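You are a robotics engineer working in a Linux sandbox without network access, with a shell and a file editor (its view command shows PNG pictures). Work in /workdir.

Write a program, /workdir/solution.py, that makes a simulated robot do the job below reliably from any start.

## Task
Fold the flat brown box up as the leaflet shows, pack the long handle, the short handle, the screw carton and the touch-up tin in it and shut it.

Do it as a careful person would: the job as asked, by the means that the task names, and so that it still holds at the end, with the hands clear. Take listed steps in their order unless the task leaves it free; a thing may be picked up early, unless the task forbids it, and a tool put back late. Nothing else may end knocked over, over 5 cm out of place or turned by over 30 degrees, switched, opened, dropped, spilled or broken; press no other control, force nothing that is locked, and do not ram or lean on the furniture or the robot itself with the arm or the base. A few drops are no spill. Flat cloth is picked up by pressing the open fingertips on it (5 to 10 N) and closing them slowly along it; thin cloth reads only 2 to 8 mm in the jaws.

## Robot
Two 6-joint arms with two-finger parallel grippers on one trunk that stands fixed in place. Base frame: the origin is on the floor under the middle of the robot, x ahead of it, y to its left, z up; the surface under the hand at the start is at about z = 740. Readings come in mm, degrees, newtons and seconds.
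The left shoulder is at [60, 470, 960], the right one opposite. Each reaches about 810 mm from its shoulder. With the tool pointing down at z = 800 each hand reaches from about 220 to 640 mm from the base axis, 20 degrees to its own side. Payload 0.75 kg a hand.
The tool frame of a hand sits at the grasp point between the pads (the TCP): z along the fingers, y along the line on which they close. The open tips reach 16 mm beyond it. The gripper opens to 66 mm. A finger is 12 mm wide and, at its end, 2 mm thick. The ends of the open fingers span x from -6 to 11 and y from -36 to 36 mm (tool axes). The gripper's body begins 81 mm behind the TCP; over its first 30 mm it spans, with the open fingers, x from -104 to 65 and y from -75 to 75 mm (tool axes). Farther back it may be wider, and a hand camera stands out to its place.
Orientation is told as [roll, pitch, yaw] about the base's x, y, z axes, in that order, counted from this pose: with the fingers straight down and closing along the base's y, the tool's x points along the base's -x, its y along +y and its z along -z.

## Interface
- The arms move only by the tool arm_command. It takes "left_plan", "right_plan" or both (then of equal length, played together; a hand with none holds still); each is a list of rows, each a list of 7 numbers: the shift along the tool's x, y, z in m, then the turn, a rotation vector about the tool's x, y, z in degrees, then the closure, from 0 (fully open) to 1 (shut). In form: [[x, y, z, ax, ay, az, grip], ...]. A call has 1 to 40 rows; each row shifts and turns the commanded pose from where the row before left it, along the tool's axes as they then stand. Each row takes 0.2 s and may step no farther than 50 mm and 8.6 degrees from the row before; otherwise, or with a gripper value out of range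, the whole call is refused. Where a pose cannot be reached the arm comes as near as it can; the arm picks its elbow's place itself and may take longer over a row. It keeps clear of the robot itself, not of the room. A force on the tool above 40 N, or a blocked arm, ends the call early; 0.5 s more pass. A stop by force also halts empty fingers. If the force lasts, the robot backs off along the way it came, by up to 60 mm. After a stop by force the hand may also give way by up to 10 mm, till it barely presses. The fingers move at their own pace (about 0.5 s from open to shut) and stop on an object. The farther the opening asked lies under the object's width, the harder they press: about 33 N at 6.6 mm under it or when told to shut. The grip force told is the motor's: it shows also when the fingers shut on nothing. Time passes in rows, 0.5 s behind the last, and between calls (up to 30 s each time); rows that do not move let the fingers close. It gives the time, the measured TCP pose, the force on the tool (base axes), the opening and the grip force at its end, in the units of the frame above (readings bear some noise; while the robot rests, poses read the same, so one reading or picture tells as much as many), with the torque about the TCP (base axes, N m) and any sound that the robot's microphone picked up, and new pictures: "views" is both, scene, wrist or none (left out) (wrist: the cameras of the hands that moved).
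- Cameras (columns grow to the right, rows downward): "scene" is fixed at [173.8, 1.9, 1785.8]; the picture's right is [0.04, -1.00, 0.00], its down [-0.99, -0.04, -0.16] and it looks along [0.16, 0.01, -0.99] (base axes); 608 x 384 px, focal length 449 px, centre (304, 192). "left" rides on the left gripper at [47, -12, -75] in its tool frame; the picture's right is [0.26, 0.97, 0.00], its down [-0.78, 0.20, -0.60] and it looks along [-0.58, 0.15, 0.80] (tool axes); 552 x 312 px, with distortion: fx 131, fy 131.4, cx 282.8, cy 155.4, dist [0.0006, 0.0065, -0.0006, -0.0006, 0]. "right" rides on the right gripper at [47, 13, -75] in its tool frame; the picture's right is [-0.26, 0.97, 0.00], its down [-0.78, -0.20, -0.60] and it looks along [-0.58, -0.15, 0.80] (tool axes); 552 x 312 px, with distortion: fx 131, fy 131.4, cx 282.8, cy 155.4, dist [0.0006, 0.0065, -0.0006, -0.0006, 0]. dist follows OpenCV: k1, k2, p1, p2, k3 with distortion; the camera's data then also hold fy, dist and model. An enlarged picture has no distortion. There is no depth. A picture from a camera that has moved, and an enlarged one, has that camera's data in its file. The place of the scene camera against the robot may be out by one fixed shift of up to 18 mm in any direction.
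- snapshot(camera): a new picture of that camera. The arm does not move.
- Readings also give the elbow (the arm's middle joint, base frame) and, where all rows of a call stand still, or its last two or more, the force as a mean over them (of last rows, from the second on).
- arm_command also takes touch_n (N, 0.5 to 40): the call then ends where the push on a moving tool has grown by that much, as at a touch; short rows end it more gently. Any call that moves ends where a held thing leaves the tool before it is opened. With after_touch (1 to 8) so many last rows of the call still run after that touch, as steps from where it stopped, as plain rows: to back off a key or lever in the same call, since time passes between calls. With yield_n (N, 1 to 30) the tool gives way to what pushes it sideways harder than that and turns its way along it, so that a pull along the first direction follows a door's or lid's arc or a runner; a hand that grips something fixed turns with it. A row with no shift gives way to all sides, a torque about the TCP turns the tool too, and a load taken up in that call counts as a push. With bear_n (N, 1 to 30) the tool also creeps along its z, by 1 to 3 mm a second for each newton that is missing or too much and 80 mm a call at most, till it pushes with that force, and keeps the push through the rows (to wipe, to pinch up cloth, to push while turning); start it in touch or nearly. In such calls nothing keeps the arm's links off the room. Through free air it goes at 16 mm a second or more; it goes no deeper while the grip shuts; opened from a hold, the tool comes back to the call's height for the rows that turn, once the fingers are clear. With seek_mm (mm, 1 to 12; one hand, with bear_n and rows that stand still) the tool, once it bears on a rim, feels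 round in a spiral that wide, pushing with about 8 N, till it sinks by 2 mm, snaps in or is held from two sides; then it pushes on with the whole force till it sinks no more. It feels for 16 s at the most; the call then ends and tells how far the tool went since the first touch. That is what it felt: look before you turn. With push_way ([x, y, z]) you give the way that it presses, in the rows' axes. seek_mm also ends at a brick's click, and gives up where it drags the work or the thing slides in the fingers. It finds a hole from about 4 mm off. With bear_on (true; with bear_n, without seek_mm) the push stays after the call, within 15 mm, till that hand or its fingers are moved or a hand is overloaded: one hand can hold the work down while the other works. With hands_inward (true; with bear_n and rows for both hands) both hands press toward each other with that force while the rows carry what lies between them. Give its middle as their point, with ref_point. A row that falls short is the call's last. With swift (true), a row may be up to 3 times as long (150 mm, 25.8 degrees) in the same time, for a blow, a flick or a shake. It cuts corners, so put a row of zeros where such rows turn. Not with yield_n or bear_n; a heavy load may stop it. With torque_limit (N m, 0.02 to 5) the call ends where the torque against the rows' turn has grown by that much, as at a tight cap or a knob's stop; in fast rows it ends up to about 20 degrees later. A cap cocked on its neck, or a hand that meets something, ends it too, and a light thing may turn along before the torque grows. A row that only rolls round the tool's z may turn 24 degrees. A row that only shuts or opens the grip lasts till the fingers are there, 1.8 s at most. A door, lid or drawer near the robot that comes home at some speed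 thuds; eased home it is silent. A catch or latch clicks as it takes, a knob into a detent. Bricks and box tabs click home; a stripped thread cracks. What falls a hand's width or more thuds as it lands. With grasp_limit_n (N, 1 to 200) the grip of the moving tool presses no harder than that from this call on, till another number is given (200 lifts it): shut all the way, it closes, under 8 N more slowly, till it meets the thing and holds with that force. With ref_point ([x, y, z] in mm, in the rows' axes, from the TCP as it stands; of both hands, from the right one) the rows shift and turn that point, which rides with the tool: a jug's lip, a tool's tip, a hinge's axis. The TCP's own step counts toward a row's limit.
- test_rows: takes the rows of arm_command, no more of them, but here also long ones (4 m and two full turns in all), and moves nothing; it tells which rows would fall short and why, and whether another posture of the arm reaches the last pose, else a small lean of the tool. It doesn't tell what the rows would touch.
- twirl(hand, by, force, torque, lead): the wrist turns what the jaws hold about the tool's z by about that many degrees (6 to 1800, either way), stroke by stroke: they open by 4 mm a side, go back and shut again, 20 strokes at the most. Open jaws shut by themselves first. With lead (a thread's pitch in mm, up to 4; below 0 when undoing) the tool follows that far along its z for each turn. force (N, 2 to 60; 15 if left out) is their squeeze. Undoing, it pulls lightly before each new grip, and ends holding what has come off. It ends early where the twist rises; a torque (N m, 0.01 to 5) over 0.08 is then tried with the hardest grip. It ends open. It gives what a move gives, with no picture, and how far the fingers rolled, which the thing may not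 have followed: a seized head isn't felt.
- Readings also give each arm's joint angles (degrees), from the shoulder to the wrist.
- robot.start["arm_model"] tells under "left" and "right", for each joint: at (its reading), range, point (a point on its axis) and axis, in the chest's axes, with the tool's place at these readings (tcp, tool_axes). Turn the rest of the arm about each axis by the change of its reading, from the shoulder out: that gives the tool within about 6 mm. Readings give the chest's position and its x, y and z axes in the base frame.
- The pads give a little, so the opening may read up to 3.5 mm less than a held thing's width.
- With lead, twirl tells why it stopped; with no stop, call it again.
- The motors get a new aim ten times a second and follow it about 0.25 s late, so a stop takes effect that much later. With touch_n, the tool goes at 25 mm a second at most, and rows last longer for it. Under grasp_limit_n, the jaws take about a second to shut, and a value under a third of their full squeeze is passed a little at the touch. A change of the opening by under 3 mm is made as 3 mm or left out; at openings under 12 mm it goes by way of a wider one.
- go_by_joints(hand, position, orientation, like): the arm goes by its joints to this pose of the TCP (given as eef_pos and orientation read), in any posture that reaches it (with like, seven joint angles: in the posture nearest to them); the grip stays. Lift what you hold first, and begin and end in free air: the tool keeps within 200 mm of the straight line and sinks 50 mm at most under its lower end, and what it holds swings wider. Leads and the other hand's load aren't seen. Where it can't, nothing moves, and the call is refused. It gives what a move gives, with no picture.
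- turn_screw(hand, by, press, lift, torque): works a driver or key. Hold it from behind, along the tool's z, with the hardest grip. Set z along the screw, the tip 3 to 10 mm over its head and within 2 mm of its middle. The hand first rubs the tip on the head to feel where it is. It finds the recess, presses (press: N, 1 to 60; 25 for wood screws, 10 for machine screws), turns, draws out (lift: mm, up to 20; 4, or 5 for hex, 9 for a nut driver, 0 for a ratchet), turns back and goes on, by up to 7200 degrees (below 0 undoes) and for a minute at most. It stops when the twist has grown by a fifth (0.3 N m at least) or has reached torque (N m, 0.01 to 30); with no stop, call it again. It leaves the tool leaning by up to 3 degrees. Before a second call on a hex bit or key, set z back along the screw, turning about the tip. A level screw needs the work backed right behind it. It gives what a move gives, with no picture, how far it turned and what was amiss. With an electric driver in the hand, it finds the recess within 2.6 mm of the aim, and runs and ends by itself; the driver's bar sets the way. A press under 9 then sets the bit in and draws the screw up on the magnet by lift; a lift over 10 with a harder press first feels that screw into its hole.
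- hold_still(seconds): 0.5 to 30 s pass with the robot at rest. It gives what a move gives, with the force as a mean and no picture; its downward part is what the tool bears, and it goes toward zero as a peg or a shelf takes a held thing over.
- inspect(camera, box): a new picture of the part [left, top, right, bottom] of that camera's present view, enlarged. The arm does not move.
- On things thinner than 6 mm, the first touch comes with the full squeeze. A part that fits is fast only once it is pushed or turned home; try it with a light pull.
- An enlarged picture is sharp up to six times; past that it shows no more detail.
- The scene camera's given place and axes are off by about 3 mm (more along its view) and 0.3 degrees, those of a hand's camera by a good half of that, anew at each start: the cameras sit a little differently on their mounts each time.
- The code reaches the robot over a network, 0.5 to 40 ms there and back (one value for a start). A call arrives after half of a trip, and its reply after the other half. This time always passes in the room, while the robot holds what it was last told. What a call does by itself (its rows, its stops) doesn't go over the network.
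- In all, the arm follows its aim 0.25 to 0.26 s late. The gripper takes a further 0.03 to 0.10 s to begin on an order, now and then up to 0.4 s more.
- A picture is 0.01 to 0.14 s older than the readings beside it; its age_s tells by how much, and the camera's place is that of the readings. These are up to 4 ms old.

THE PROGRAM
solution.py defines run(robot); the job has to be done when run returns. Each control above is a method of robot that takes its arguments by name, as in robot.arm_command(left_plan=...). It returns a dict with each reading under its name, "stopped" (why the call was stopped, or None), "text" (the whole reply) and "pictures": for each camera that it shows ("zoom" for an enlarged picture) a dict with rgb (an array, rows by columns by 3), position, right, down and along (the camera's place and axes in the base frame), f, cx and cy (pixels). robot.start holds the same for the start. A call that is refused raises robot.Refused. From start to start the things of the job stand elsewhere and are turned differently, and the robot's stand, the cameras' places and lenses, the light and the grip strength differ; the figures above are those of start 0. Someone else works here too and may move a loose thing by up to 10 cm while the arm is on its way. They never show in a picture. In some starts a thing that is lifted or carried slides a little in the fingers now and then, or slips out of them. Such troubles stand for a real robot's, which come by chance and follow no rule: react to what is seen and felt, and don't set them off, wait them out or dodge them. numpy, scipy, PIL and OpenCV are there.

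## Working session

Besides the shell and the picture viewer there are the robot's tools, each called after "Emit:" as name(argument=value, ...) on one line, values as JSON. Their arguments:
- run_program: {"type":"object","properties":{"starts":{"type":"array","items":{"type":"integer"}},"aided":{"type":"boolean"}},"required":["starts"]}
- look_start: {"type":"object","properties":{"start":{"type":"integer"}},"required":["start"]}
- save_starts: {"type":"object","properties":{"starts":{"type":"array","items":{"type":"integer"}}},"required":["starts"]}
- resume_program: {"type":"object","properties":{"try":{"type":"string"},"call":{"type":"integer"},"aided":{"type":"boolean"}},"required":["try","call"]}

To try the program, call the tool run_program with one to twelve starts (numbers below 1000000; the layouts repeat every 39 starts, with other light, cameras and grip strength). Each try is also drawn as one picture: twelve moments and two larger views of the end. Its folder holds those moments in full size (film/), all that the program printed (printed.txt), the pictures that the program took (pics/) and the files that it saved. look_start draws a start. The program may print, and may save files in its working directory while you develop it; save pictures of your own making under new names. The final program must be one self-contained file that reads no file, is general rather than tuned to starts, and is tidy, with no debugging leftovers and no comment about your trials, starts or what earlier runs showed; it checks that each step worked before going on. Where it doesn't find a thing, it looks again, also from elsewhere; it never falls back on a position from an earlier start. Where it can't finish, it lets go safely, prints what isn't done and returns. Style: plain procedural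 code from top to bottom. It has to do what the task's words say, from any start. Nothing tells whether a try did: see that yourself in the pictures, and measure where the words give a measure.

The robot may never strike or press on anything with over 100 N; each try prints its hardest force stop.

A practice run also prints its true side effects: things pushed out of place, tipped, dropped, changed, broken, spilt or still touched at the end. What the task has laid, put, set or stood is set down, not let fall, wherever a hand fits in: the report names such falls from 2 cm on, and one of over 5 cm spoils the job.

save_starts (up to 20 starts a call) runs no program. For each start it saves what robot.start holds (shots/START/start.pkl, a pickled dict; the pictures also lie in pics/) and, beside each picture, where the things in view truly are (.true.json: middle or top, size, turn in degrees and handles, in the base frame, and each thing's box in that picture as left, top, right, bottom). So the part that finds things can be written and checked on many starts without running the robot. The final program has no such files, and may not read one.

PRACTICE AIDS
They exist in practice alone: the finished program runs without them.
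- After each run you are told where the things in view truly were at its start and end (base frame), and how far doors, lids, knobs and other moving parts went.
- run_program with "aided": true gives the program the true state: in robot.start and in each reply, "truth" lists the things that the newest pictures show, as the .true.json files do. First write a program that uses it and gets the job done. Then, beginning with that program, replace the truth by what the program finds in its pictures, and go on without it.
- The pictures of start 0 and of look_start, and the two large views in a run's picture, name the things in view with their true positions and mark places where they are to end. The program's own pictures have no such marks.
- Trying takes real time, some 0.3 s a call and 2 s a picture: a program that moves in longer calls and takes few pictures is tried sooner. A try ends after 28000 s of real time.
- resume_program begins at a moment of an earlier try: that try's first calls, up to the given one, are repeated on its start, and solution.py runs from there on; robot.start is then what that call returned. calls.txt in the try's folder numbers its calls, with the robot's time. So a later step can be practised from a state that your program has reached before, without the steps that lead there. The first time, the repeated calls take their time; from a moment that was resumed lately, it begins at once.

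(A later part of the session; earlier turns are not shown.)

```bash
cd /workdir; cat > solution.py <<'E'
def run(robot):
    for r in (robot.start, robot.hold_still(seconds=0.5)):
        print({k: r.get(k) for k in ('right_eef_pos', 'right_orientation', 'right_ft_force', 'right_finger_gap', 'right_grasp_force')})
    for camera in ('right', 'left'):
        r = robot.snapshot(camera=camera)
        print([t for t in r.get('truth') or [] if 'handle' in t['name'] or t['name'] == 'flat brown box'])
E
sed -n '/^def go(/,/^def stay/p' src/b_arms.py | head -110
```

```text
def go(left=(), right=(), step=25, turn=6, rubbing=False, **options):
    """Lead the hands through their waypoints (position, rotation, gap, push).

    With rubbing, card is meant to slide through the jaws, so a stop for a thing leaving the tool is passed over.
    """
    ways = {hand: way for hand, way in (('left', left), ('right', right)) if way}
    track = lay_track(ways, step, turn)
    while track:
        rows = {hand + '_plan': [next_row(hand, *point[hand]) for point in track[:40]] for hand in ways}
        reply = state['reply'] = state['robot'].arm_command(**rows, **options)
        stop, done = reply['stopped'], 40
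        if stop or 'out of reach' in reply['text']:
            state['adrift'] = True
            for hand in SIDE:
                joints = read_joints(hand)
                come_to_rest(hand, joints, forward(hand, joints + play_and_sag(joints)[1]))
            if not (rubbing and stop and 'held thing' in stop):
                raise Trouble(stop or (TRUNK if "robot's body" in reply['text'] else 'a pose was out of reach'))
            done = min(max(1, int(stop.split()[3]) - 1), max(1, len(track) - 1))
        state['clicks'] += str(reply.get('heard')).count('click')
        track = track[done:]


def swing(hand, position, rotation):
    """Go to a pose in free air by the joints, which also makes the commanded pose known exactly."""
    joints = joints_for(hand, *leaning(hand, position, rotation))
    if joints is None:
        raise Trouble(f'the {hand} hand cannot reach that pose')
    position, rotation = forward(hand, joints)
    turned = rotation @ DOWN
    angles = np.degrees([np.arctan2(turned[2, 1], turned[2, 2]), -np.arcsin(turned[2, 0]),
                         np.arctan2(turned[1, 0], turned[0, 0])])
    state['reply'] = state['robot'].go_by_joints(hand=hand, position=position.tolist(), orientation=angles.tolist(),
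                                                 like=np.insert(joints, 2, 0).tolist())
    come_to_rest(hand, joints, (position, rotation))


def waypoint(point, rotation, finger=0, gap=0, push=(0, 0, 0), place=None):
    """The waypoint that puts a fingertip's lowest corner at a point; all is given in the frame of the box (or place).

    finger is 1 or -1 for the pad on that side of the tool's y, 0 for the middle between the pads.
    """
    place = box['place'] if place is None else place
    axes, position = rot(z=place[2]), point - rotation @ lowest_corner(rotation, finger * gap / 2)
    return placed(place, position), axes @ rotation, gap, axes @ push


def across(hand, point, tilt=0, lean=25, finger=0, gap=0, push=(0, 0, 0)):
    """A waypoint with the jaws closing along u. The hand tilts toward +u and leans toward its own shoulder."""
    s = SIDE[hand]
    return waypoint(point, rot(y=tilt) @ rot(x=-s * lean) @ rot(z=-s * 90) @ DOWN, s * finger, gap, push)


def along(point, tilt=0, finger=0, gap=0, push=(0, 0, 0)):
    """A waypoint with the jaws closing along v. The hand tilts toward +v."""
    return waypoint(point, rot(x=-tilt) @ DOWN, finger, gap, push)


def stay(hand, gap=None, push=(0, 0, 0), rise=0):
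```

Emit:
resume_program(try="120_start3010", call=385, aided=true)

```text
start 3010: the program ran to its end; ended at 931 s after 3 calls; force stops 0; side effects: short handle is still touched; picture: runs/122_start3010/film.png
truly, at the start (base frame, mm): flat brown box middle [451.0, 159.0, 741.0], turned 31.0 degrees; long handle middle [353.0, -78.0, 748.0], turned 16.0 degrees; flat brown box inside top [450.0, 160.0, 743.0], turned 31.0 degrees; short handle middle [385.0, -224.0, 748.0], turned -72.0 degrees; screw carton middle [520.0, -193.0, 750.0], turned -7.0 degrees; touch-up tin middle [473.0, -95.0, 751.0], turned -73.0 degrees; flat brown box left side middle [343.0, 94.0, 741.0], turned to 0.0 degrees (shut 90.0, open 0.0); flat brown box left front ear middle [404.0, -7.0, 741.0], turned to -0.0 degrees (shut 90.0, open 0.0); flat brown box left back ear middle [284.0, 192.0, 741.0], turned to 0.0 degrees (shut 90.0, open 0.0); flat brown box front wall middle [511.0, 60.0, 741.0], turned to -0.0 degrees (shut 90.0, open 0.0); flat brown box back wall middle [391.0, 258.0, 741.0], turned to -0.0 degrees (shut 90.0, open 0.0); flat brown box wall top middle [525.0, 36.0, 741.0], turned to -0.0 degrees (shut 90.0, open 0.0); flat brown box inner wall middle [539.0, 13.0, 741.0], turned to 0.0 degrees (shut 90.0, open 0.0); flat brown box left lid wing middle [233.0, 295.0, 741.0], turned to 0.0 degrees (shut 90.0, open 0.0); flat brown box right side middle [558.0, 224.0, 741.0], turned to 0.0 degrees (shut 90.0, open 0.0); flat brown box lid middle [334.0, 352.0, 741.0], turned to 0.0 degrees (shut 90.0, open 0.0)
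truly, at the end (base frame, mm): flat brown box middle [401.0, -51.0, 741.0], turned -4.0 degrees; long handle middle [405.0, 0.0, 751.0], turned 176.0 degrees; flat brown box inside top [401.0, -50.0, 743.0], turned -4.0 degrees; short handle middle [372.0, -49.0, 751.0], turned -4.0 degrees; screw carton middle [317.0, -357.0, 750.0], turned -1.0 degrees; touch-up tin middle [342.0, -299.0, 751.0], turned 100.0 degrees; flat brown box left side middle [301.0, -45.0, 766.0], turned to 91.6 degrees (shut 90.0, open 0.0); flat brown box left back ear middle [333.0, 39.0, 765.0], turned to 96.1 degrees (shut 90.0, open 0.0); flat brown box inner wall middle [396.0, -136.0, 766.0], turned to 86.3 degrees (shut 90.0, open 0.0); flat brown box back wall middle [409.0, 64.0, 742.0], turned to 1.3 degrees (shut 90.0, open 0.0); flat brown box wall top middle [396.0, -140.0, 789.0], turned to 92.9 degrees (shut 90.0, open 0.0); flat brown box left front ear middle [324.0, -135.0, 765.0], turned to 89.6 degrees (shut 90.0, open 0.0); flat brown box right back ear middle [481.0, 29.0, 766.0], turned to 95.3 degrees (shut 90.0, open 0.0); flat brown box right side middle [503.0, -58.0, 766.0], turned to 89.8 degrees (shut 90.0, open 0.0); flat brown box lid flap middle [422.0, 268.0, 762.0], turned to 67.4 degrees (shut 90.0, open 0.0); flat brown box lid middle [416.0, 175.0, 743.0], turned to -0.8 degrees (shut 90.0, open 0.0)
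truly, parts that move: flat brown box left side turns from 90 (shut) to 0 (open) degrees: 0 at the start, 0 to 147.8 on the way, 91.6 at the end; flat brown box left front ear turns from 90 (shut) to 0 (open) degrees: -0 at the start, -26.3 to 153 on the way, 89.6 at the end; flat brown box left back ear turns from 90 (shut) to 0 (open) degrees: 0 at the start, -26.6 to 172 on the way, 96.1 at the end; flat brown box front wall turns from 90 (shut) to 0 (open) degrees: -0 at the start, -0 to 90.6 on the way, 89.4 at the end; flat brown box back wall turns from 90 (shut) to 0 (open) degrees: -0 at the start, -0 to 19.3 on the way, 1.3 at the end; flat brown box wall top turns from 90 (shut) to 0 (open) degrees: -0 at the start, -0 to 97.6 on the way, 92.9 at the end; flat brown box inner wall turns from 90 (shut) to 0 (open) degrees: 0 at the start, 0 to 110 on the way, 86.3 at the end; flat brown box left lid wing turns from 90 (shut) to 0 (open) degrees: 0 at the start, 0 to 172 on the way, 95.6 at the end
{'right_eef_pos': [382.2, -46.3, 760.5], 'right_orientation': [-2.8, 2.5, -8.9], 'right_ft_force': [-9.2, -12.0, 6.5], 'right_finger_gap': 15.6, 'right_grasp_force': 20.7}
{'right_eef_pos': [382.5, -45.9, 760.5], 'right_orientation': [-2.7, 2.4, -8.9], 'right_ft_force': [-3.9, -6.8, 6.1], 'right_finger_gap': 15.6, 'right_grasp_force': 20.5}
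[{'name': 'flat brown box', 'centre': [401.0, -51.0, 741.0], 'size': [203.0, 183.0, 3.0], 'yaw': -4.0, 'tilt': 0, 'foot_top_z': [740.0, 743.0]}, {'name': 'long handle', 'centre': [405.0, 0.0, 751.0], 'size': [144.0, 40.0, 16.0], 'yaw': 176.0, 'tilt': 0, 'foot_top_z': [743.0, 759.0]}, {'name': 'short handle', 'centre': [372.0, -49.0, 751.0], 'size': [96.0, 40.0, 16.0], 'yaw': -4.0, 'tilt': 0, 'foot_top_z': [743.0, 759.0]}]
[{'name': 'flat brown box', 'centre': [401.0, -51.0, 741.0], 'size': [203.0, 183.0, 3.0], 'yaw': -4.0, 'tilt': 0, 'foot_top_z': [740.0, 743.0]}, {'name': 'long handle', 'centre': [405.0, 0.0, 751.0], 'size': [144.0, 40.0, 16.0], 'yaw': 176.0, 'tilt': 0, 'foot_top_z': [743.0, 759.0]}, {'name': 'short handle', 'centre': [372.0, -49.0, 751.0], 'size': [96.0, 40.0, 16.0], 'yaw': -4.0, 'tilt': 0, 'foot_top_z': [743.0, 759.0]}]
```

```bash
cd /workdir; cp fallback_120.py solution.py; ls runs | tail -1; ls runs/$(ls runs | tail -1)/pics | tail
```

```text
122_start3010
439_right.json
439_right.png
440_left.json
440_left.png
```

```bash
cd /workdir && cmp solution.py dev/main.py && cmp solution.py fallback_120.py && echo same && wc -l solution.py && ls runs | tail -5
```

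```text
same
1833 solution.py
120_start3019
120_start3020
121_start3010
121_start3018
122_start3010
```

```bash
cd /workdir && cat src/d_parts.py
```

```text
# ---------------------------------------------------------------- finding and moving the parts

NO_GRASP = 'no grasp is within reach'
LOOKOUTS = ((400, -430, 5), (420, -270, 15), (330, -200, 25), (510, -190, 20), (480, -380, 20))     # x, y, lean
DESCENT = (40, 22, 14, 8, 4, 3.5)   # the fingertips' heights in setting a part down
BODY = np.array([(x, y, -81) for x in (-104, -48, 9, 65) for y in (-75, -25, 25, 75)])  # of the gripper, in tool axes


def part_at(name, place):
    return [placed(place, solid) for solid in PARTS[name]['solids']]


def out_of_box(spot):
    """A place (u, v, turn) in the box as a place (x, y, yaw) on the table."""
    return np.r_[placed(box['place'], [*spot[:2], 0])[:2], box['place'][2] + spot[2]]


def in_tray(place):
    u, v, _ = relative(box['place'], [*place[:2], 0])
    return box['angles']['front wall'] > LATCHED and abs(u) < 102 and abs(v) < 95


def other_parts(*names):
    places = dict(parts, **{name: out_of_box(spot) for name, spot in packed.items()})
    return [solid for name, place in places.items() if name not in names and place is not None
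            for solid in part_at(name, place)]


def blot_out(views, solids, margin):
    """Let the views show no part where these solids are."""
    for seen in views:
        hidden = footprint(solids, margin, seen['eye'])
        for key in ('warm', 'pale', 'thing'):
            seen[key] = np.where(hidden, np.minimum(seen[key], 0), seen[key])


def tray_mouth():
    return [placed(box['place'], MOUTH)] if box['angles']['front wall'] > LATCHED else []


def without_box(views):
    """The views with the box taken out, so that parts show alike on the table and in the tray."""
    views = [dict(seen) for seen in views]
    blot_out(views, box_at(box['place'], box['angles']), 3)
    for seen in views:
        inside, brass, colourless = footprint(tray_mouth(), 0, seen['eye']), seen['brass'], seen['colourless']
        for key, evidence in (('warm', brass), ('pale', colourless), ('thing', np.maximum(brass, colourless))):
            seen[key] = np.where(inside, evidence, seen[key])
    return views


def fit_part(name, views, allowed, strict=False):
    """A part's place in the views, or None if it is not clearly there."""
    key = 'pale' if name == 'screw carton' else 'warm'
    yaws = [0] if name == 'touch-up tin' else range(-180, 180, 6)
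    around = merged(views, 'thing', 11)
    if key == 'warm':   # nothing on the robot looks like brass, so brass counts even with deep shadow round it
        around -= (1 - abs(around)) / 2
    place, score = search(PARTS[name]['solids'], merged(views, key, 11), around, allowed, yaws, 2)
    place = climb(lambda values: covered(part_at(name, values), views, 'thing'), place, [3, 3, 4], 3)
    sure = agreement(part_at(name, place), views, 'thing')
    return place if (score > .65 and sure > .72 if strict else score > .42 and sure > .6) else None


def find_leaflet(views):
    """The place of the leaflet's foot. It leans away from the robot."""
    def score(place):
        return covered([placed(place, LEAFLET)], views, 'paper')

    places = [(x, y, yaw) for x in range(490, 790, 25) for y in range(-100, 401, 60) for yaw in (-9, 0, 9)]
    return climb(score, max(places, key=score), [8, 16, 3], 3)


def find_table_top(views):
    """Where nothing bigger than a part stands on the table. Its legs and struts are as blue, but narrow."""
    broad = np.any([shrunk(grown(seen['blue'], 3), 20) for seen in views], axis=0)
    right_end = CORNER[1] + np.argmax(broad[:, 200:460].mean(1) > .25) - 6
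    return shrunk(grown(broad, 60), 48) & (GRID[..., 1] > right_end)


def find_edge(views):
    """The x from which on the blue table top is seen."""
    share = np.any([seen['blue'] for seen in views], axis=0)[90:940, 70:240].mean(0)
    return CORNER[0] + 70 + np.argmax(share > share.max() / 2)


def find_headroom():
    """For each cell: how far it is from the tall things at the back of the table; below 0 among them."""
    low = [*box_at(box['place'], box['angles']), placed(state['leaflet'], LEAFLET * [.25, 1, .25])]
    tall = ~state['bare'] & ~footprint(low, 15) & (GRID[..., 0] > 600)
    return distance_to(tall) - distance_to(~tall)


def find_parts(views):
    """Check the packed parts, and find the others on the table or in the tray. Tells if all are seen clearly."""
    def seek(names, among, strict):
        for name in names:
            parts[name] = fit_part(name, among, allowed, strict)
            if parts[name] is not None:
                blot_out(rest, part_at(name, parts[name]), 4)
                packed.pop(name, None)
        return [name for name in names if parts[name] is None]

    rest = without_box(views)
    sought = [name for name in PARTS
              if name not in packed or covered(part_at(name, out_of_box(packed[name])), rest, 'thing') < 0]
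    parts.update(dict.fromkeys(PARTS))
    blot_out(rest, other_parts(*sought), 5)
    allowed = (GRID[..., 0] < 720) & ~footprint(box_at(box['place'], box['angles']), 8) | footprint(tray_mouth(), 0)
    unclear = seek(sought, rest, True)      # the clear ones first, so that none is taken for a half hidden one
    allowed &= np.outer(state['bare'].any(1), state['bare'].any(0))     # pale floor can pass for a dim carton
    missing = seek(unclear, rest, False)
    for seen in rest:       # a side in deep shadow spoils the views that face it, but one good view is enough
        missing = seek(missing, [seen], True)
    return not unclear


def survey():
    """Find the parts, the bare table and what stands on it, from more places if need be."""
    views = []
    if tray_mouth():
        go(right=[viewpoint('right', *box['place'][:2], 170, 0)] * 2, turn=8)
        views.append(view('right', placed(box['place'], MOUTH * [1.2, 1.2, 1])))
    for number, (x, y, lean) in enumerate(LOOKOUTS):
        go(right=[viewpoint('right', x, y, 250, lean)] * 2, turn=8)
        if number == 0:
            views.append(view('scene', table_corners(180, 760, -500, 400)))
        views.append(view('right', table_corners(180, 720, -500, 120)))
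        state['bare'] = find_table_top(views)
        if number > 0 and find_parts(views):
            break
    state.update(edge=find_edge(views), leaflet=find_leaflet(views))
    state['headroom'] = find_headroom()


def parking_places(name, taken):
    """Free places for a part beside the box, the handiest first."""
    leaflet = placed(state['leaflet'], LEAFLET)
    room = distance_to(taken | grown(~state['bare'], 10) | footprint([leaflet, *other_parts(name)], 10))
    low, high = np.vstack(PARTS[name]['solids']).min(0), np.vstack(PARTS[name]['solids']).max(0)
    spots = np.array([(x, y, 0) for x in np.linspace(low[0], high[0], 9) for y in (low[1], 0, high[1])])
    options = []
    for x in range(280, 600, 12):
        for y in range(-460, -190, 12):
            for yaw in range(-180, 180, 45):
                gaps = values_at(room, placed((x, y, yaw), spots))
                if gaps.min() > 4 and np.linalg.norm([x - 60, y + 470]) < 560:
                    cost = 8 * max(0, 14 - gaps.min()) + gaps.mean() + np.hypot(x - 420, y + 280) / 12
                    options.append((cost, (x, y, yaw)))
    return [place for _, place in sorted(options)[:60]]


def grasp_point(grasp, place, height, gap):
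    """The waypoint for a grasp of a part at place, with the lower fingertip this high when the jaws are open."""
    x, y, rotation, opening = grasp
    spot = np.array([x, y, height + 3 * in_tray(place) + abs(rotation[2, 1]) * opening / 2])
    spot[:2] += ((lowest_corner(rotation)[0] - 3) * rotation[:, 0] + 6 * rotation[:, 2])[:2]
    return waypoint(spot, rotation, 0, gap, place=place)


def robot_allows(goal, margin):
    """Whether the right hand can come down to this pose and keep this margin toward the trunk."""
    now, above = arms['right']['joints'], joints_for('right', goal[0] + [0, 0, 90], goal[1])
    poses = [arms['right']['command'], forward('right', (now + above) / 2), forward('right', above)]
    poses.append((poses[-1][0] - [margin, 0, 96], poses[-1][1]))
    rows = [[*(end - start) @ axes / 1000, *rotvec(axes.T @ rotation), 0]
            for (start, axes), (end, rotation) in zip(poses, poses[1:])]
    return 'fall short' not in state['robot'].test_rows(right_plan=np.array(rows).tolist())['text']


def within_reach(goal):
    for rise in (0, 90):
        joints = joints_for('right', goal[0] + [0, 0, rise], goal[1])
        if joints is None or joints[2] < 19 or abs(joints[5]) > 160 or abs(joints[3]) > 80 or not 20 < joints[4] < 120:
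            return False
    return np.linalg.norm(wrist_of('right', *goal[:2])) < REACH


def headroom(goal):
    """How far the gripper's body stays from tall things at this pose."""
    return values_at(state['headroom'], goal[0] + BODY @ goal[1].T).min()


def reachable_goal(grasp, width, goals):
    for goal in goals:
        drop = grasp_point(grasp, goal, 3, width)
        if headroom(drop) > 10 and within_reach(drop):
            return goal
    return None


def choose_grasp(name, goals, into_box):
    """The most upright grasp that reaches the part and one of the goals, with room for the fingers and the gripper.

    Into the box a part goes held by its middle and nearly upright; to be moved on the table it may be held askew.
    Grasps like one that has just failed at this place are shunned.
    """
    place, margin = parts[name], (10, 18, 4)[state['balks'] % 3]
    failed = [rotation for position, rotation in state['failed'] if np.linalg.norm(position[:2] - place[:2]) < 15]
    walls = [solid for solid in box_at(box['place'], box['angles']) if solid[:, 2].max() > TABLE + 20]
    room = np.minimum(distance_to(footprint(other_parts(name), 0)), distance_to(footprint(walls, 0)) - 12)
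    postures = [(lean, 0) for lean in range(-15, 16, 5)]
    if not into_box:
        postures = [(lean, tilt) for lean in range(-40, 31, 5) for tilt in (0, -5, 5, -10, 10)]
    options = []
    for x, y, turn, width in PARTS[name]['grips']:
        for opening in (min(66, width + 22), min(66, width + 12)) if abs(x) < 20 or not into_box else ():
            fingers = [(x, y, 0) + rot(z=turn) @ [dx, s * (opening / 2 + 5), 0] for s in (-1, 1) for dx in (-6, 6)]
            clearance = values_at(room, placed(place, fingers)).min()
            cost = abs(x) + (width + 22 - opening) + 6 * max(0, 10 - clearance)
            for lean, tilt in postures:
                grasp = x, y, rot(z=turn) @ rot(y=lean) @ rot(x=tilt) @ DOWN, opening
                pick = grasp_point(grasp, place, 3, width)
                risk = 1.2 * max(0, np.linalg.norm(wrist_of('right', *pick[:2])) - PARTS[name]['reach'])
                risk += 3 * max(0, 20 - headroom(pick))
                risk += sum(max(0, 25 - np.linalg.norm(rotvec(rotation.T @ pick[1])) / 2) for rotation in failed)
                if clearance > -4 and not (into_box and risk > 30):
                    options.append((cost + risk + abs(lean) + 2.5 * abs(tilt), width, grasp))
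    for _, width, grasp in sorted(options, key=lambda option: option[0]):
        pick = grasp_point(grasp, place, 3, width)
        if within_reach(pick):
            goal = reachable_goal(grasp, width, goals)
            if goal is not None and robot_allows(pick, margin) and robot_allows(grasp_point(grasp, goal, 3, width), 4):
                return grasp, width, goal
    return None


def plan_move(name, taken, into_box):
    """A grasp, its width and a goal: the part's slot if that is wanted and within reach, else a place not taken."""
    if parts[name] is None:
        raise Trouble(f'the {name} was not found')
    slots = [out_of_box((*PARTS[name]['slot'], turn)) for turn in (0, 180)]
    plan = into_box and choose_grasp(name, slots, True) or choose_grasp(name, parking_places(name, taken), False)
    if not plan:
        raise Trouble(NO_GRASP)
    return plan


def look_at_part(name, grasp):
    """Measure a part's place anew from just above it. Tells if it lies about as believed, so that the grasp fits."""
    believed = parts[name]
    hover = grasp_point(grasp, believed, 80, 66)
    go(right=[stay('right', rise=max(0, hover[0][2] - aim('right')[0][2])), hover, hover], turn=8)
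    views = without_box([view('right', placed(believed, prism(rectangle(-95, 95, -60, 60), 20)))])
    blot_out(views, other_parts(name), 2)
    place = parts[name] = fit_part(name, views, near(believed, 25))
    if place is None:
        raise Trouble(f'the {name} is not where it was')
    period = {'screw carton': 180, 'touch-up tin': 1e-6}.get(name, 360)
    place[2] = believed[2] + (place[2] - believed[2] + period / 2) % period - period / 2
    return abs(place - believed).max() < 14


def pick_up(name, grasp, width):
    """Take a part and lift it clear. Gives the place where it lay."""
    place = parts[name]
    go(right=[grasp_point(grasp, place, height, grasp[3]) for height in (35, 22, 10, 3, 2)], step=12)
    go(right=[grasp_point(grasp, place, 3.5, 0)] * 10, grasp_limit_n=PARTS[name]['squeeze'])
    parts[name] = None
    if not -5 < gap_of('right') - width < 4:
        raise Trouble(f'the jaws did not close on the {name}')
    go(right=[grasp_point(grasp, place, height, 0) for height in (12, 25, 79 if in_tray(place) else 45)], step=20)
    return place


def lower_into_box(grasp, goal):
    """Take the held part over the front wall and then low along to its slot, unless the box is moved meanwhile."""
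    u, v, _ = relative(box['place'], [*goal[:2], 0])
    outside, inside = (out_of_box((u, at, goal[2] - box['place'][2])) for at in (-175, min(v, -42)))
    if not in_tray(aim('right')[0]):
        go(right=[grasp_point(grasp, outside, height, 0) for height in (45, 82)], step=20)
    for leg in ([(inside, 79), (inside, 51)], [(inside, 40)] + [(goal, height) for height in DESCENT]):
        go(right=[grasp_point(grasp, place, height, 0) for place, height in leg], step=18)
        seen = glance_at_box()
        if np.linalg.norm(seen - box['place']) > 10:
            box['place'] = seen
            return False
    return True


def release(name, grasp, width, goal):
    held = -5 < gap_of('right') - width < 4
    go(right=[grasp_point(grasp, goal, 3.5 + rise, min(66, width + 9)) for rise in (0, 0, 0, 87)], step=15)
    if not held:
        raise Trouble(f'the {name} was lost on the way')


def set_down(name, grasp, width, goal):
    """Carry the held part at its present height to a place on the table and set it down."""
    cruise = aim('right')[0][2] - grasp_point(grasp, goal, 0, 0)[0][2]
    go(right=[grasp_point(grasp, goal, cruise, 0)], step=20)
    go(right=[grasp_point(grasp, goal, height, 0) for height in DESCENT], step=12)
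    release(name, grasp, width, goal)
    parts[name] = np.array(goal, float)


def pack_part(name, taken, grasp, width, slot):
    """Put a part into its slot; if the box is moved from under it, put it back on the table."""
    place = pick_up(name, grasp, width)
    if lower_into_box(grasp, slot):
        release(name, grasp, width, slot)
        packed[name] = (*PARTS[name]['slot'], slot[2] - box['place'][2])
    else:
        print(f'The box was moved while the {name} was on its way.')
        goals = parking_places(name, taken | footprint(box_at(box['place'], box['angles']), 45))
        go(right=[stay('right', rise=TABLE + 97 - aim('right')[0][2])], step=15)
        set_down(name, grasp, width, reachable_goal(grasp, width, goals) or place)
    look_at_box()


def shift_part(name, taken, into_box=False):
    """Move a part into its slot or out of the way. After trouble, look anew where everything is."""
    place, plan = parts[name], None
    try:
        plan = plan_move(name, taken, into_box)
        if not look_at_part(name, plan[0]):
            go(right=[stay('right', rise=90)])
            place, plan = parts[name], plan_move(name, taken, into_box)
            look_at_part(name, plan[0])
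        if in_tray(plan[2]):
            pack_part(name, taken, *plan)
        else:
            pick_up(name, *plan[:2])
            set_down(name, *plan)
    except Trouble as trouble:
        print(f'Moving the {name}: {trouble}')
        state['balks'] += str(trouble) in (TRUNK, NO_GRASP)
        if plan:
            state['failed'].append((place, grasp_point(plan[0], place, 0, 0)[1]))
        let_go()
        look_at_box()
        survey()


def swept(places):
    """The part of the table that the flat box and the fingers round it cover, at and between these places."""
    outlines = [placed(place, prism(rectangle(-half, half, -front, 350), 0))
                for place in places for half, front in ((115, 192), (150, 150))]
    return footprint([np.vstack(outlines)], 22)


def clear_the_way(taken):
    """Move the parts that lie on the taken part of the table out of it. One that stays unseen is sought again later."""
    for tries in range(10):
        in_the_way = [name for name, place in parts.items()
                      if place is not None and (footprint(part_at(name, place), 0) & taken).any()]
        unseen = [name for name, place in parts.items() if place is None and tries < 6]
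        if not in_the_way + unseen:
            return
        shift_part((in_the_way + unseen)[0], taken)
    raise Trouble('the parts could not be moved out of the way')
```

```bash
cd /workdir && cat src/a_base.py src/b_arms.py
```

```text
"""Fold the flat mailer box, pack the two handles, the screw carton and the tin in it, and shut it.

Lengths are in mm, angles in degrees, forces in N. The box frame has its origin on the table under the
middle of the box's floor; u runs across the box, away from the robot, and v along it, toward the lid.

The card springs back by nearly half of any fold and is too thin to pinch off the table. So a panel is
first creased by holding it down and tipping the rest of the box up, and then folded well past its angle.
"""
import cv2
import numpy as np
from scipy.ndimage import map_coordinates
from scipy.optimize import least_squares

TABLE = 740.0
SIDE = {'left': 1, 'right': -1}
END = {-1: 'near', 1: 'far'}
LATCHED = 67    # a front wall that is seen to stand steeper than this is latched; a loose one springs back farther

state = {}      # the robot, its last reply, the scene camera's pose and what is known of the table
arms = {}       # for each hand: its calibration, its aim and the pose last commanded
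box = {}        # the box's place (x, y, yaw) and the angles of its panels
parts = {}      # the place (x, y, yaw) of each part that is still to be packed, or None if it is not seen
packed = {}     # the place (u, v, turn) of each part that was set down in the box


class Trouble(Exception):
    """A move or a step did not go as planned."""


# ---------------------------------------------------------------- geometry

def rot(x=0.0, y=0.0, z=0.0):
    """The rotation with this rotation vector."""
    return cv2.Rodrigues(np.radians(np.array([x, y, z], float)))[0]


def rotvec(rotation):
    return np.degrees(cv2.Rodrigues(np.ascontiguousarray(rotation))[0].ravel())


def cos_sin(angle):
    return np.cos(np.radians(angle)), np.sin(np.radians(angle))


def placed(place, points):
    """Points of a thing that lies on the table at place (x, y, yaw), in the base frame."""
    return np.asarray(points, float) @ rot(z=place[2]).T + [place[0], place[1], TABLE]


def relative(place, points):
    """The reverse of placed."""
    return (np.asarray(points, float) - [place[0], place[1], TABLE]) @ rot(z=place[2])


def prism(outline, height):
    return np.array([(x, y, z) for z in (0, height) for x, y in outline], float)


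def rectangle(x0, x1, y0, y1):
    return [(x0, y0), (x1, y0), (x1, y1), (x0, y1)]


# ---------------------------------------------------------------- the box and the parts

def cut_blank():
    """For each panel: its parent, a point on its hinge, the hinge's axis, and its shape as it lies flat."""
    panels = {}
    for name, parent, axis, (u0, v0), (u1, v1) in (
            ('floor', None, 0, (101.5, -91.5), (101.5, 91.5)),
            ('front wall', 'floor', -1, (102, -91.5), (102, -139.5)),
            ('wall top', 'front wall', -1, (98.3, -139.5), (98.3, -145.8)),
            ('inner wall', 'wall top', -1, (98.3, -145.8), (95.5, -191.8)),
            ('back wall', 'floor', 1, (101, 91.5), (101, 139.5)),
            ('lid', 'back wall', 1, (97, 139.5), (97, 311.7)),
            ('flap', 'lid', 1, (91.3, 311.7), (80.3, 350.7))):
        panels[name] = (parent, (0, v0, 1.5), (axis, 0, 0), prism([(-u0, v0), (u0, v0), (u1, v1), (-u1, v1)], 3))
    for s, end in END.items():
        for name, parent, hinge, axis, outline in (
                ('side', 'floor', (101.5, 0), (0, -s, 0), rectangle(101.5, 148.7, -88.5, 88.5)),
                ('front ear', end + ' side', (0, -88.5), (-1, 0, 0),
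                 [(104, -147.6), (136.7, -147.6), (146.7, -127.5), (146.7, -88.5), (104, -88.5)]),
                ('back ear', end + ' side', (0, 88.5), (1, 0, 0),
                 [(104, 88.5), (146.7, 88.5), (146.7, 123), (136.7, 143), (104, 143)]),
                ('wing', 'lid', (97, 0), (0, -s, 0),
                 [(97, 145.5), (104, 147), (113, 152.5), (121.5, 162), (129.5, 175), (136.3, 189), (136.3, 289),
                  (97, 304.5)])):
            panels[f'{end} {name}'] = (parent, (s * hinge[0], hinge[1], 1.5), axis,
                                       prism([(s * u, v) for u, v in outline], 3))
    return panels


def handle(length, slot, reach):
    end = length / 2
    blocks = [rectangle(-end, end, 4, 20), rectangle(-end, 16 - end, -20, 4), rectangle(end - 16, end, -20, 4)]
    by_bar = [(x, 12, turn, 16) for x in (0, -14, 14) for turn in (0, 180)]
    by_post = [(x, -10, turn, 16) for x in (8 - end, end - 8) for turn in (90, -90)]
    return dict(solids=[prism(block, 16) for block in blocks], squeeze=25, reach=reach, slot=slot,
                grips=by_bar + by_post)


PANELS = cut_blank()
ROLLED = {'front wall': 90, 'wall top': 82, 'inner wall': 98, 'near front ear': 90, 'far front ear': 90}
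MOUTH = np.array([(u, v, 50) for u, v in rectangle(-98, 98, -84, 86)])
LEAFLET = np.array([(x, y, z) for y in (-210, 210) for x, z in ((0, 0), (145, 265))])

# A grip is (x, y, turn of the jaws, width) in the part's frame, and a slot is (u, v) in the box.
# With the wrist farther out than reach, the shoulder is hardly strong enough to lift the part.
PARTS = {
    'long handle': handle(144, (0, 56), 535),
    'short handle': handle(96, (-27, 3), 570),
    'screw carton': dict(solids=[prism(rectangle(-28, 28, -17, 17), 20)], squeeze=10, reach=585, slot=(-20, -47),
                         grips=[(0, 0, 0, 34), (0, 0, 180, 34), (0, 0, 90, 56), (0, 0, -90, 56)]),
    'touch-up tin': dict(solids=[prism([18 * np.array(cos_sin(a)) for a in range(0, 360, 20)], 22)], squeeze=15,
                         reach=585, slot=(56, -20), grips=[(0, 0, turn, 36) for turn in range(0, 360, 30)])}


def box_solids(angles):
    """The panels in the box frame, folded to these angles."""
    frames = {None: (np.eye(3), np.zeros(3))}
    solids = []
    for name, (parent, hinge, axis, shape) in PANELS.items():
        turn = rot(*np.multiply(axis, angles[name]))
        rotation, shift = frames[parent]
        frames[name] = rotation @ turn, rotation @ (hinge - turn @ hinge) + shift
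        solids.append(shape @ frames[name][0].T + frames[name][1])
    return solids


# ---------------------------------------------------------------- the arms

DOWN = np.diag([-1.0, 1.0, -1.0])
FLANGE = rot(y=-90) @ DOWN
UPPER_ARM = np.array([59.55, 0, 300])
FOREARM, HAND = 300.0, 199.7
REACH = 587                                             # of the wrist, with the elbow still a little bent
LOWEST = np.array([-174, -103, 3, -174, -104, -174])
HIGHEST = np.array([174, 69, 177, 174, 125, 174])
STIFFNESS = np.array([130, 180, 350, 80, 200, 20.0])    # N m per radian
TRUNK = 'a hand would meet the trunk'


def shoulder(hand):
    return np.array([60, 470 * SIDE[hand], 960.0])


def wrist_of(hand, position, rotation):
    """Where the wrist is for this pose of the tool, counted from the shoulder."""
    return position - HAND * rotation[:, 2] - shoulder(hand)


def lowest_corner(rotation, y=0):
    return np.array([np.interp(rotation[2, 0], [-.05, .05], [8, -2]), y, 16])


def leaning(hand, position, rotation):
    """The pose with the hand leaning about its fingertips toward its shoulder, as far as it must to reach."""
    tips = position + rotation @ lowest_corner(rotation)
    shoulder_stop = HIGHEST[1] + arms[hand]['offsets'][1] - .5
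    for _ in range(35):
        wrist = wrist_of(hand, position, rotation)
        if np.linalg.norm(wrist) < REACH and inverse(hand, position, rotation)[1] < shoulder_stop:
            break
        rotation = rotation @ rot(y=np.sign(wrist @ rotation[:, 0]))
        position = tips - rotation @ lowest_corner(rotation)
    return position, rotation


def forward(hand, joints):
    """The TCP's position and rotation for six joint angles."""
    s = -SIDE[hand]
    waist = rot(z=s * joints[0])
    forearm = waist @ rot(y=joints[1] + joints[2] - 90)
    tool = forearm @ rot(x=s * joints[3]) @ rot(y=joints[4]) @ rot(x=s * joints[5]) @ FLANGE
    return shoulder(hand) + waist @ rot(y=joints[1]) @ UPPER_ARM + FOREARM * forearm[:, 0] + HAND * tool[:, 2], tool


def inverse(hand, position, rotation):
    """The joint angles for a pose, elbow up, or None if it is too far."""
    s = -SIDE[hand]
    wrist = wrist_of(hand, position, rotation)
    upper, span = np.linalg.norm(UPPER_ARM), np.linalg.norm(wrist)
    if not 60 < span < upper + FOREARM - 1:
        return None
    waist, rise = np.degrees([np.arctan2(wrist[1], wrist[0]), np.arcsin(wrist[2] / span)])
    at_shoulder = np.degrees(np.arccos((upper ** 2 + span ** 2 - FOREARM ** 2) / (2 * upper * span)))
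    pitch = np.degrees(np.arccos((FOREARM ** 2 + span ** 2 - upper ** 2) / (2 * FOREARM * span))) - rise
    lift = np.degrees(np.arctan2(UPPER_ARM[2], UPPER_ARM[0])) - rise - at_shoulder
    rest = (rot(z=waist) @ rot(y=pitch)).T @ rotation @ FLANGE.T
    roll, bend, twist = np.degrees([np.arctan2(rest[1, 0], -rest[2, 0]), np.arccos(np.clip(rest[0, 0], -1, 1)),
                                    np.arctan2(rest[0, 1], rest[0, 2])])
    return np.array([s * waist, lift, pitch + 90 - lift, s * roll, bend, s * twist])


def joints_for(hand, position, rotation):
    """What the motors have to read for the tool to be truly at this pose, or None if they cannot."""
    joints = inverse(hand, position, rotation)
    if joints is None:
        return None
    joints = joints - arms[hand]['offsets']
    return joints if (joints > LOWEST).all() and (joints < HIGHEST).all() else None


def read_pose(hand):
    roll, pitch, yaw = state['reply'][hand + '_orientation']
    return np.array(state['reply'][hand + '_eef_pos']), rot(z=yaw) @ rot(y=pitch) @ rot(x=roll) @ DOWN


def read_joints(hand):
    """The joint angles, worked out from the finer reading of the pose unless the arm is straight."""
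    joints = inverse(hand, *read_pose(hand))
    return np.delete(state['reply'][hand + '_joint angles'], 2) if joints is None else joints


def true_pose(hand, joints):
    return forward(hand, joints + arms[hand]['offsets'])


def aim(hand):
    return true_pose(hand, arms[hand]['joints'])


def gap_of(hand):
    return state['reply'][hand + '_finger_gap']


def lag_of(hand):
    """How far the tool is from its aim, in the box's axes."""
    return (true_pose(hand, read_joints(hand))[0] - aim(hand)[0]) @ rot(z=box['place'][2])


def play_and_sag(joints):
    """By how much each soft joint trails its command, from friction and from the arm's weight."""
    (c, s), forearm = cos_sin(joints[1]), cos_sin(joints[1] + joints[2])[1]
    tool = forward('right', np.r_[0, joints[1:]])[1][0, 2]
    load = (UPPER_ARM[0] * c + UPPER_ARM[2] * s + 180 * forearm + 50 * tool) / 400
    return np.array([.19, .48 + .7 * load, .45, .2, .22, .2]), np.array([-.09, -1.5 * load, -.2, .28, -.23, -.08])


def next_row(hand, joints, gap, push):
    """The row that brings the soft arm to these joint angles and makes it press with the force push."""
    arm = arms[hand]
    play, sag = play_and_sag(joints)
    strain = np.zeros(6)
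    if push.any():
        here = forward(hand, joints)[0]
        levers = np.array([forward(hand, joints + .01 * unit)[0] - here for unit in np.eye(6)]) / np.radians(10)
        strain = np.degrees(levers @ push / STIFFNESS)
    lead = np.clip(arm['lead'] + 3 * (joints - arm['joints']) + 1.5 * (strain - arm['strain']), -play, play)
    position, rotation = forward(hand, joints + strain + lead + sag)
    start, axes = arm['command']
    shift, turn = (position - start) @ axes, rotvec(axes.T @ rotation)
    share = 1 / max(1, np.linalg.norm(shift) / 49, np.linalg.norm(turn) / 8.5)
    arm.update(joints=joints, gap=gap, push=push, strain=strain, lead=lead,
               command=(start + axes @ shift * share, axes @ rot(*turn * share)))
    return [float(x) for x in (*shift * share / 1000, *turn * share, np.clip(1 - gap / 66, 0, 1))]


def come_to_rest(hand, joints, command):
    arms[hand].update(joints=joints, command=command, lead=np.zeros(6), strain=np.zeros(6), push=np.zeros(3))


def lay_track(ways, step, turn):
    """Cut the hands' ways into rows of (joints, gap, push); a hand whose way is shorter waits at its end."""
    last = {hand: (*aim(hand), arms[hand]['gap'], arms[hand]['push']) for hand in ways}
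    track = []
    for i in range(max(len(way) for way in ways.values())):
        goal, ends, count = {}, {}, 1
        for hand, way in ways.items():
            position, rotation, gap, push = way[min(i, len(way) - 1)]
            goal[hand] = *leaning(hand, position, rotation), gap, push
            ends[hand] = [inverse(hand, *point[:2]) for point in (last[hand], goal[hand])]
            if ends[hand][1] is None:
                raise Trouble(f'the {hand} hand cannot reach that far')
            angle = np.linalg.norm(rotvec(last[hand][1].T @ goal[hand][1]))
            (_, _, elbow, _, _, twist), least = abs(ends[hand][1] - ends[hand][0]), np.minimum(*ends[hand])
            count = max(count, np.linalg.norm(goal[hand][0] - last[hand][0]) / step,
                        (angle if twist < 170 else twist + 60) / turn,
                        16 * elbow / max(least[2], 10),     # a nearly straight arm has to move gently
                        np.linalg.norm(goal[hand][3] - last[hand][3]) / 5 - .999)
        for share in np.linspace(0, 1, int(np.ceil(count)) + 1)[1:]:
            track.append({})
            for hand in ways:
                position, gap, push = (last[hand][k] + (goal[hand][k] - last[hand][k]) * share for k in (0, 2, 3))
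                rotation = forward(hand, ends[hand][0] + (ends[hand][1] - ends[hand][0]) * share)[1]
                joints = joints_for(hand, position, rotation)
                if joints is None:
                    raise Trouble(f'the {hand} hand cannot go that way')
                track[-1][hand] = joints, gap, push
        last = goal
    return track


def go(left=(), right=(), step=25, turn=6, rubbing=False, **options):
    """Lead the hands through their waypoints (position, rotation, gap, push).

    With rubbing, card is meant to slide through the jaws, so a stop for a thing leaving the tool is passed over.
    """
    ways = {hand: way for hand, way in (('left', left), ('right', right)) if way}
    track = lay_track(ways, step, turn)
    while track:
        rows = {hand + '_plan': [next_row(hand, *point[hand]) for point in track[:40]] for hand in ways}
        reply = state['reply'] = state['robot'].arm_command(**rows, **options)
        stop, done = reply['stopped'], 40
        if stop or 'out of reach' in reply['text']:
            state['adrift'] = True
            for hand in SIDE:
                joints = read_joints(hand)
                come_to_rest(hand, joints, forward(hand, joints + play_and_sag(joints)[1]))
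            if not (rubbing and stop and 'held thing' in stop):
                raise Trouble(stop or (TRUNK if "robot's body" in reply['text'] else 'a pose was out of reach'))
            done = min(max(1, int(stop.split()[3]) - 1), max(1, len(track) - 1))
        state['clicks'] += str(reply.get('heard')).count('click')
        track = track[done:]


def swing(hand, position, rotation):
    """Go to a pose in free air by the joints, which also makes the commanded pose known exactly."""
    joints = joints_for(hand, *leaning(hand, position, rotation))
    if joints is None:
        raise Trouble(f'the {hand} hand cannot reach that pose')
    position, rotation = forward(hand, joints)
    turned = rotation @ DOWN
    angles = np.degrees([np.arctan2(turned[2, 1], turned[2, 2]), -np.arcsin(turned[2, 0]),
                         np.arctan2(turned[1, 0], turned[0, 0])])
    state['reply'] = state['robot'].go_by_joints(hand=hand, position=position.tolist(), orientation=angles.tolist(),
                                                 like=np.insert(joints, 2, 0).tolist())
    come_to_rest(hand, joints, (position, rotation))


def waypoint(point, rotation, finger=0, gap=0, push=(0, 0, 0), place=None):
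    """The waypoint that puts a fingertip's lowest corner at a point; all is given in the frame of the box (or place).

    finger is 1 or -1 for the pad on that side of the tool's y, 0 for the middle between the pads.
    """
    place = box['place'] if place is None else place
    axes, position = rot(z=place[2]), point - rotation @ lowest_corner(rotation, finger * gap / 2)
    return placed(place, position), axes @ rotation, gap, axes @ push


def across(hand, point, tilt=0, lean=25, finger=0, gap=0, push=(0, 0, 0)):
    """A waypoint with the jaws closing along u. The hand tilts toward +u and leans toward its own shoulder."""
    s = SIDE[hand]
    return waypoint(point, rot(y=tilt) @ rot(x=-s * lean) @ rot(z=-s * 90) @ DOWN, s * finger, gap, push)


def along(point, tilt=0, finger=0, gap=0, push=(0, 0, 0)):
    """A waypoint with the jaws closing along v. The hand tilts toward +v."""
    return waypoint(point, rot(x=-tilt) @ DOWN, finger, gap, push)


def stay(hand, gap=None, push=(0, 0, 0), rise=0):
    """A waypoint at the hand's present aim, or above it."""
    position, rotation = aim(hand)
    return position + [0, 0, rise], rotation, arms[hand]['gap'] if gap is None else gap, rot(z=box['place'][2]) @ push


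def let_go():
    """After trouble: stop pressing, loosen whatever is held and take the hands straight up."""
    for loosen, rise in ((False, 0), (True, 0), (True, 30), (True, 30), (True, 40)):
        for hand in SIDE:
            holding = state['reply'][hand + '_grasp_force'] > 3 and gap_of(hand) > 1
            gap = min(66, gap_of(hand) + 20) if loosen and holding else arms[hand]['gap']
            if aim(hand)[0][2] < TABLE + 230:
                try:
                    go(**{hand: [stay(hand, gap, rise=rise)] * 2}, step=10, rubbing=True, grasp_limit_n=200)
                except Trouble as trouble:
                    print(f'While letting go: {trouble}')
```

```bash
cd /workdir && cat src/f_run.py; cat dev/sol.sh; cat dev/brief.sh; ls dev
```

```text
# ---------------------------------------------------------------- the job

def attempt(action, arguments=(), changed=()):
    """Do something to the box, come clear of it whatever happens and look at it. Tells if the moves ran through."""
    smooth = True
    try:
        action(*arguments)
    except Trouble as trouble:
        print(f'{action.__name__}: {trouble}')
        state['trunk'] += 7 * (str(trouble) == TRUNK)
        smooth = False
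        let_go()
    look_at_box(*changed)
    return smooth


def bring_box():
    """Slide the box to a place that suits the present work, unless it is seen to lie well enough."""
    work = state['work']
    for slack in (17, 27, 40):
        goal = work_place(work)
        if drawback(box['place'], work) < drawback(goal, work) + slack:
            return
        attempt(carry_tray if box['angles']['front wall'] > LATCHED else slide_blank, [goal])


def fold(panel, least, action, *arguments, carrying=(), leeway=0):
    """Repeat an action until the panel is seen to stand at this angle or more; carrying names others that it bends.

    A panel in shadow can look flatter than it is, so after each repeat it may fall short by another leeway.
    """
    for repeat in range(6):
        if box['angles'][panel] >= least - leeway * max(repeat - 1, 0):
            return
        bring_box()
        attempt(action, arguments, [panel, *carrying])
    if box['angles'][panel] < least - leeway * 5:
        raise Trouble(f'the {panel} stays at {box["angles"][panel]:.0f} degrees')


def raise_panel(s, kind):
    """Crease a side or a wing unless it is well on its way, and fold it over. A mere crease hardly shows."""
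    panel = f'{END[s]} {kind}'
    if box['angles'][panel] < 48:
        smooth = attempt(*((crease_near_side, []) if panel == 'near side' else (crease_sideways, [s, kind])), [panel])
        if not smooth and box['angles'][panel] < 10:
            return
        bring_box()
    fold_over(s, kind)


def begin(robot):
    state.clear()
    state.update(robot=robot, reply=robot.start, scene=told_pose(robot.start['pictures']['scene']), adrift=False,
                 clicks=0, balks=0, failed=[], work='near side', trunk=256)
    box.update(place=np.zeros(3), angles=dict.fromkeys(PANELS, 0.0))
    packed.clear()
    for hand in SIDE:
        position, rotation = read_pose(hand)
        axes, eye = told_pose(robot.start['pictures'][hand])
        arms[hand] = {'offsets': np.zeros(6), 'gap': 66,
                      'camera axes': rotation.T @ axes, 'camera': (eye - position) @ rotation}
        come_to_rest(hand, read_joints(hand), (position, rotation))


def get_ready():
    for hand, s in SIDE.items():
        swing(hand, np.array([300, s * 450, 1000.0]), rot(z=-s * 90) @ DOWN)
    if not any(calibrate(higher) for higher in (40, 0, 20)):
        raise Trouble('the cameras could not be calibrated on the flat box')
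    survey()
    places = [work_place(work) + [0, 80 * (work == 'tray'), 0] for work in NEEDS]
    clear_the_way(swept([box['place'], places[0]]) | swept(places))
    look_at_box()
    bring_box()
    if not calibrate():
        calibrate()
    look_at_box()


def fold_sides():
    for s, end in END.items():
        state['work'] = f'{end} side'
        fold(f'{end} side', 74, raise_panel, s, 'side', leeway=4)


def fold_ears():
    """Fold each ear in, and once more if it is seen to stick out when all are done."""
    state['work'] = 'ears'
    for first_round in (True, False):
        for which in ('front', 'back'):
            for s, end in END.items():
                if first_round:
                    box['angles'][f'{end} {which} ear'] = 0
                fold(f'{end} {which} ear', 45, fold_ear, s, which)


def latch_front():
    """Roll the front wall over unless it is seen to stand, and press it home. Handling can make it spring open."""
    fold('front wall', LATCHED, roll_front, carrying=('wall top', 'inner wall'))
    attempt(seat_front)


def fold_front():
    fold('front wall', 12, crease_front)
    latch_front()
    for s in END:
        attempt(pinch_back_ear, [s])


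def fold_wings():
    state['work'] = 'tray'
    for s, end in END.items():
        fold(f'{end} wing', 80, raise_panel, s, 'wing', leeway=4)


def fold_lid_flap():
    latch_front()
    fold('flap', 45, fold_flap)
    latch_front()


def pack_parts():
    """Pack the parts one by one, until each is seen in its slot. One that slips is taken up again where it fell."""
    survey()
    for _ in range(3):
        if len(packed) < len(PARTS):
            for name in PARTS:
                for _ in range(4):
                    if name not in packed and parts[name] is not None:
                        bring_box()
                        if box['angles']['front wall'] < LATCHED:
                            latch_front()
                        shift_part(name, footprint(box_at(box['place'], box['angles']), 45), into_box=True)
            survey()
    missing = [name for name, place in parts.items() if name not in packed and (place is None or not in_tray(place))]
    if missing:
        raise Trouble('could not pack the ' + ' and the '.join(missing))


def shut_box():
    for _ in range(5):
        bring_box()
        creased = box['angles']['back wall'] + box['angles']['lid'] > 14
        attempt(shut_lid if creased else crease_lid, [], ['back wall', 'lid'])
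        if box['angles']['back wall'] + box['angles']['lid'] > 168:
            return
    raise Trouble('the lid does not stay shut')


JOB = (('getting the flat box into place', get_ready), ('folding the sides up', fold_sides),
       ('folding the ears in', fold_ears), ('rolling the front wall over', fold_front),
       ('folding the wings up', fold_wings), ('folding the flap up', fold_lid_flap),
       ('packing the parts', pack_parts), ('shutting the lid', shut_box))


def run(robot):
    begin(robot)
    for number, (_, stage) in enumerate(JOB):
        try:
            stage()
        except (Trouble, robot.Refused) as trouble:
            let_go()
            print(f'Stopped: {trouble}. Not done: ' + ', '.join(task for task, _ in JOB[number:]) + '.')
            return
    print('The box is folded, packed and shut.')
#!/bin/sh
# usage: sol.sh "python statements" [resume-ck]
R=None; [ -n "$2" ] && R="'/workdir/$2'"
sh /workdir/dev/build.sh
cat > /workdir/solution.py <<EOT
import sys; sys.path.insert(0,'/workdir/dev')
from harness import *
def run(robot):
    m,P=setup(robot,resume=$R)
    def job():
        $1
    guarded(m,job)
EOT
#!/bin/sh
# brief.sh NNN : troubles and low confidences of a batch
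for d in /workdir/runs/$1_start*; do echo "== ${d##*/}"; grep '^#!' $d/out.txt | sed 's/ [lL]\[.*\]g[0-9/]* / /; s/; the commanded.*//' | cut -c1-170; grep '^# ' $d/out.txt | awk '$3=="look_at_box" && $NF<0.85 {printf "%s:%s ",$2,$NF} END{print ""}'; done
__pycache__
baremont.py
blankall.py
blankre.py
boxre.py
boxvar.log
boxvar.pkl
boxvar.py
boxvar1.pkl
boxvar_show.py
brief.sh
build.sh
cal1.py
cal2.py
calfeas.py
calre.py
dry.py
dry2.py
dryall.sh
e1.py
e15.py
e16.py
e17.py
e18.py
e2.py
ed.py
edge.py
edge2.py
end120.png
exp.sh
extremes.pkl
extremes.py
fr.py
fr2.py
fr3.py
harness.py
headmont.py
hueref.pkl
hueref.py
hueref2.py
inside.py
kin.py
kp.py
last.sh
latchre.py
leaf.py
lib0.py
lookreg.py
main.py
main_118.py
main_old.py
main_v1.py
main_v2.py
model0.py
mont.py
moved.py
packed120.png
partlib.py
partre.py
partreg.pkl
partreg.py
partregshow.py
partscore.py
rect.py
refit.png
refit.py
reg_old.pkl
reg_v1.pkl
reg_v2.pkl
reg_v3.pkl
reg_v4.pkl
reg_v5.pkl
rl.sh
s2072.py
s255.py
shadowstat.py
showbare.py
showbare2.py
showfit.py
showpart.py
showsurvey.py
single.py
sol.sh
startpose.py
steps.py
sum.py
surre.py
surveyreg.py
surveys.pkl
sw1.txt
sw2.txt
sweep.py
t239.py
t_begin.py
t_margin.py
tableend.py
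tips.py
tl.py
top.py
trayre.py
unused.py
var1.py
var2.py
var3.py
var_hue.py
x83.py
x_doubleV.py
```

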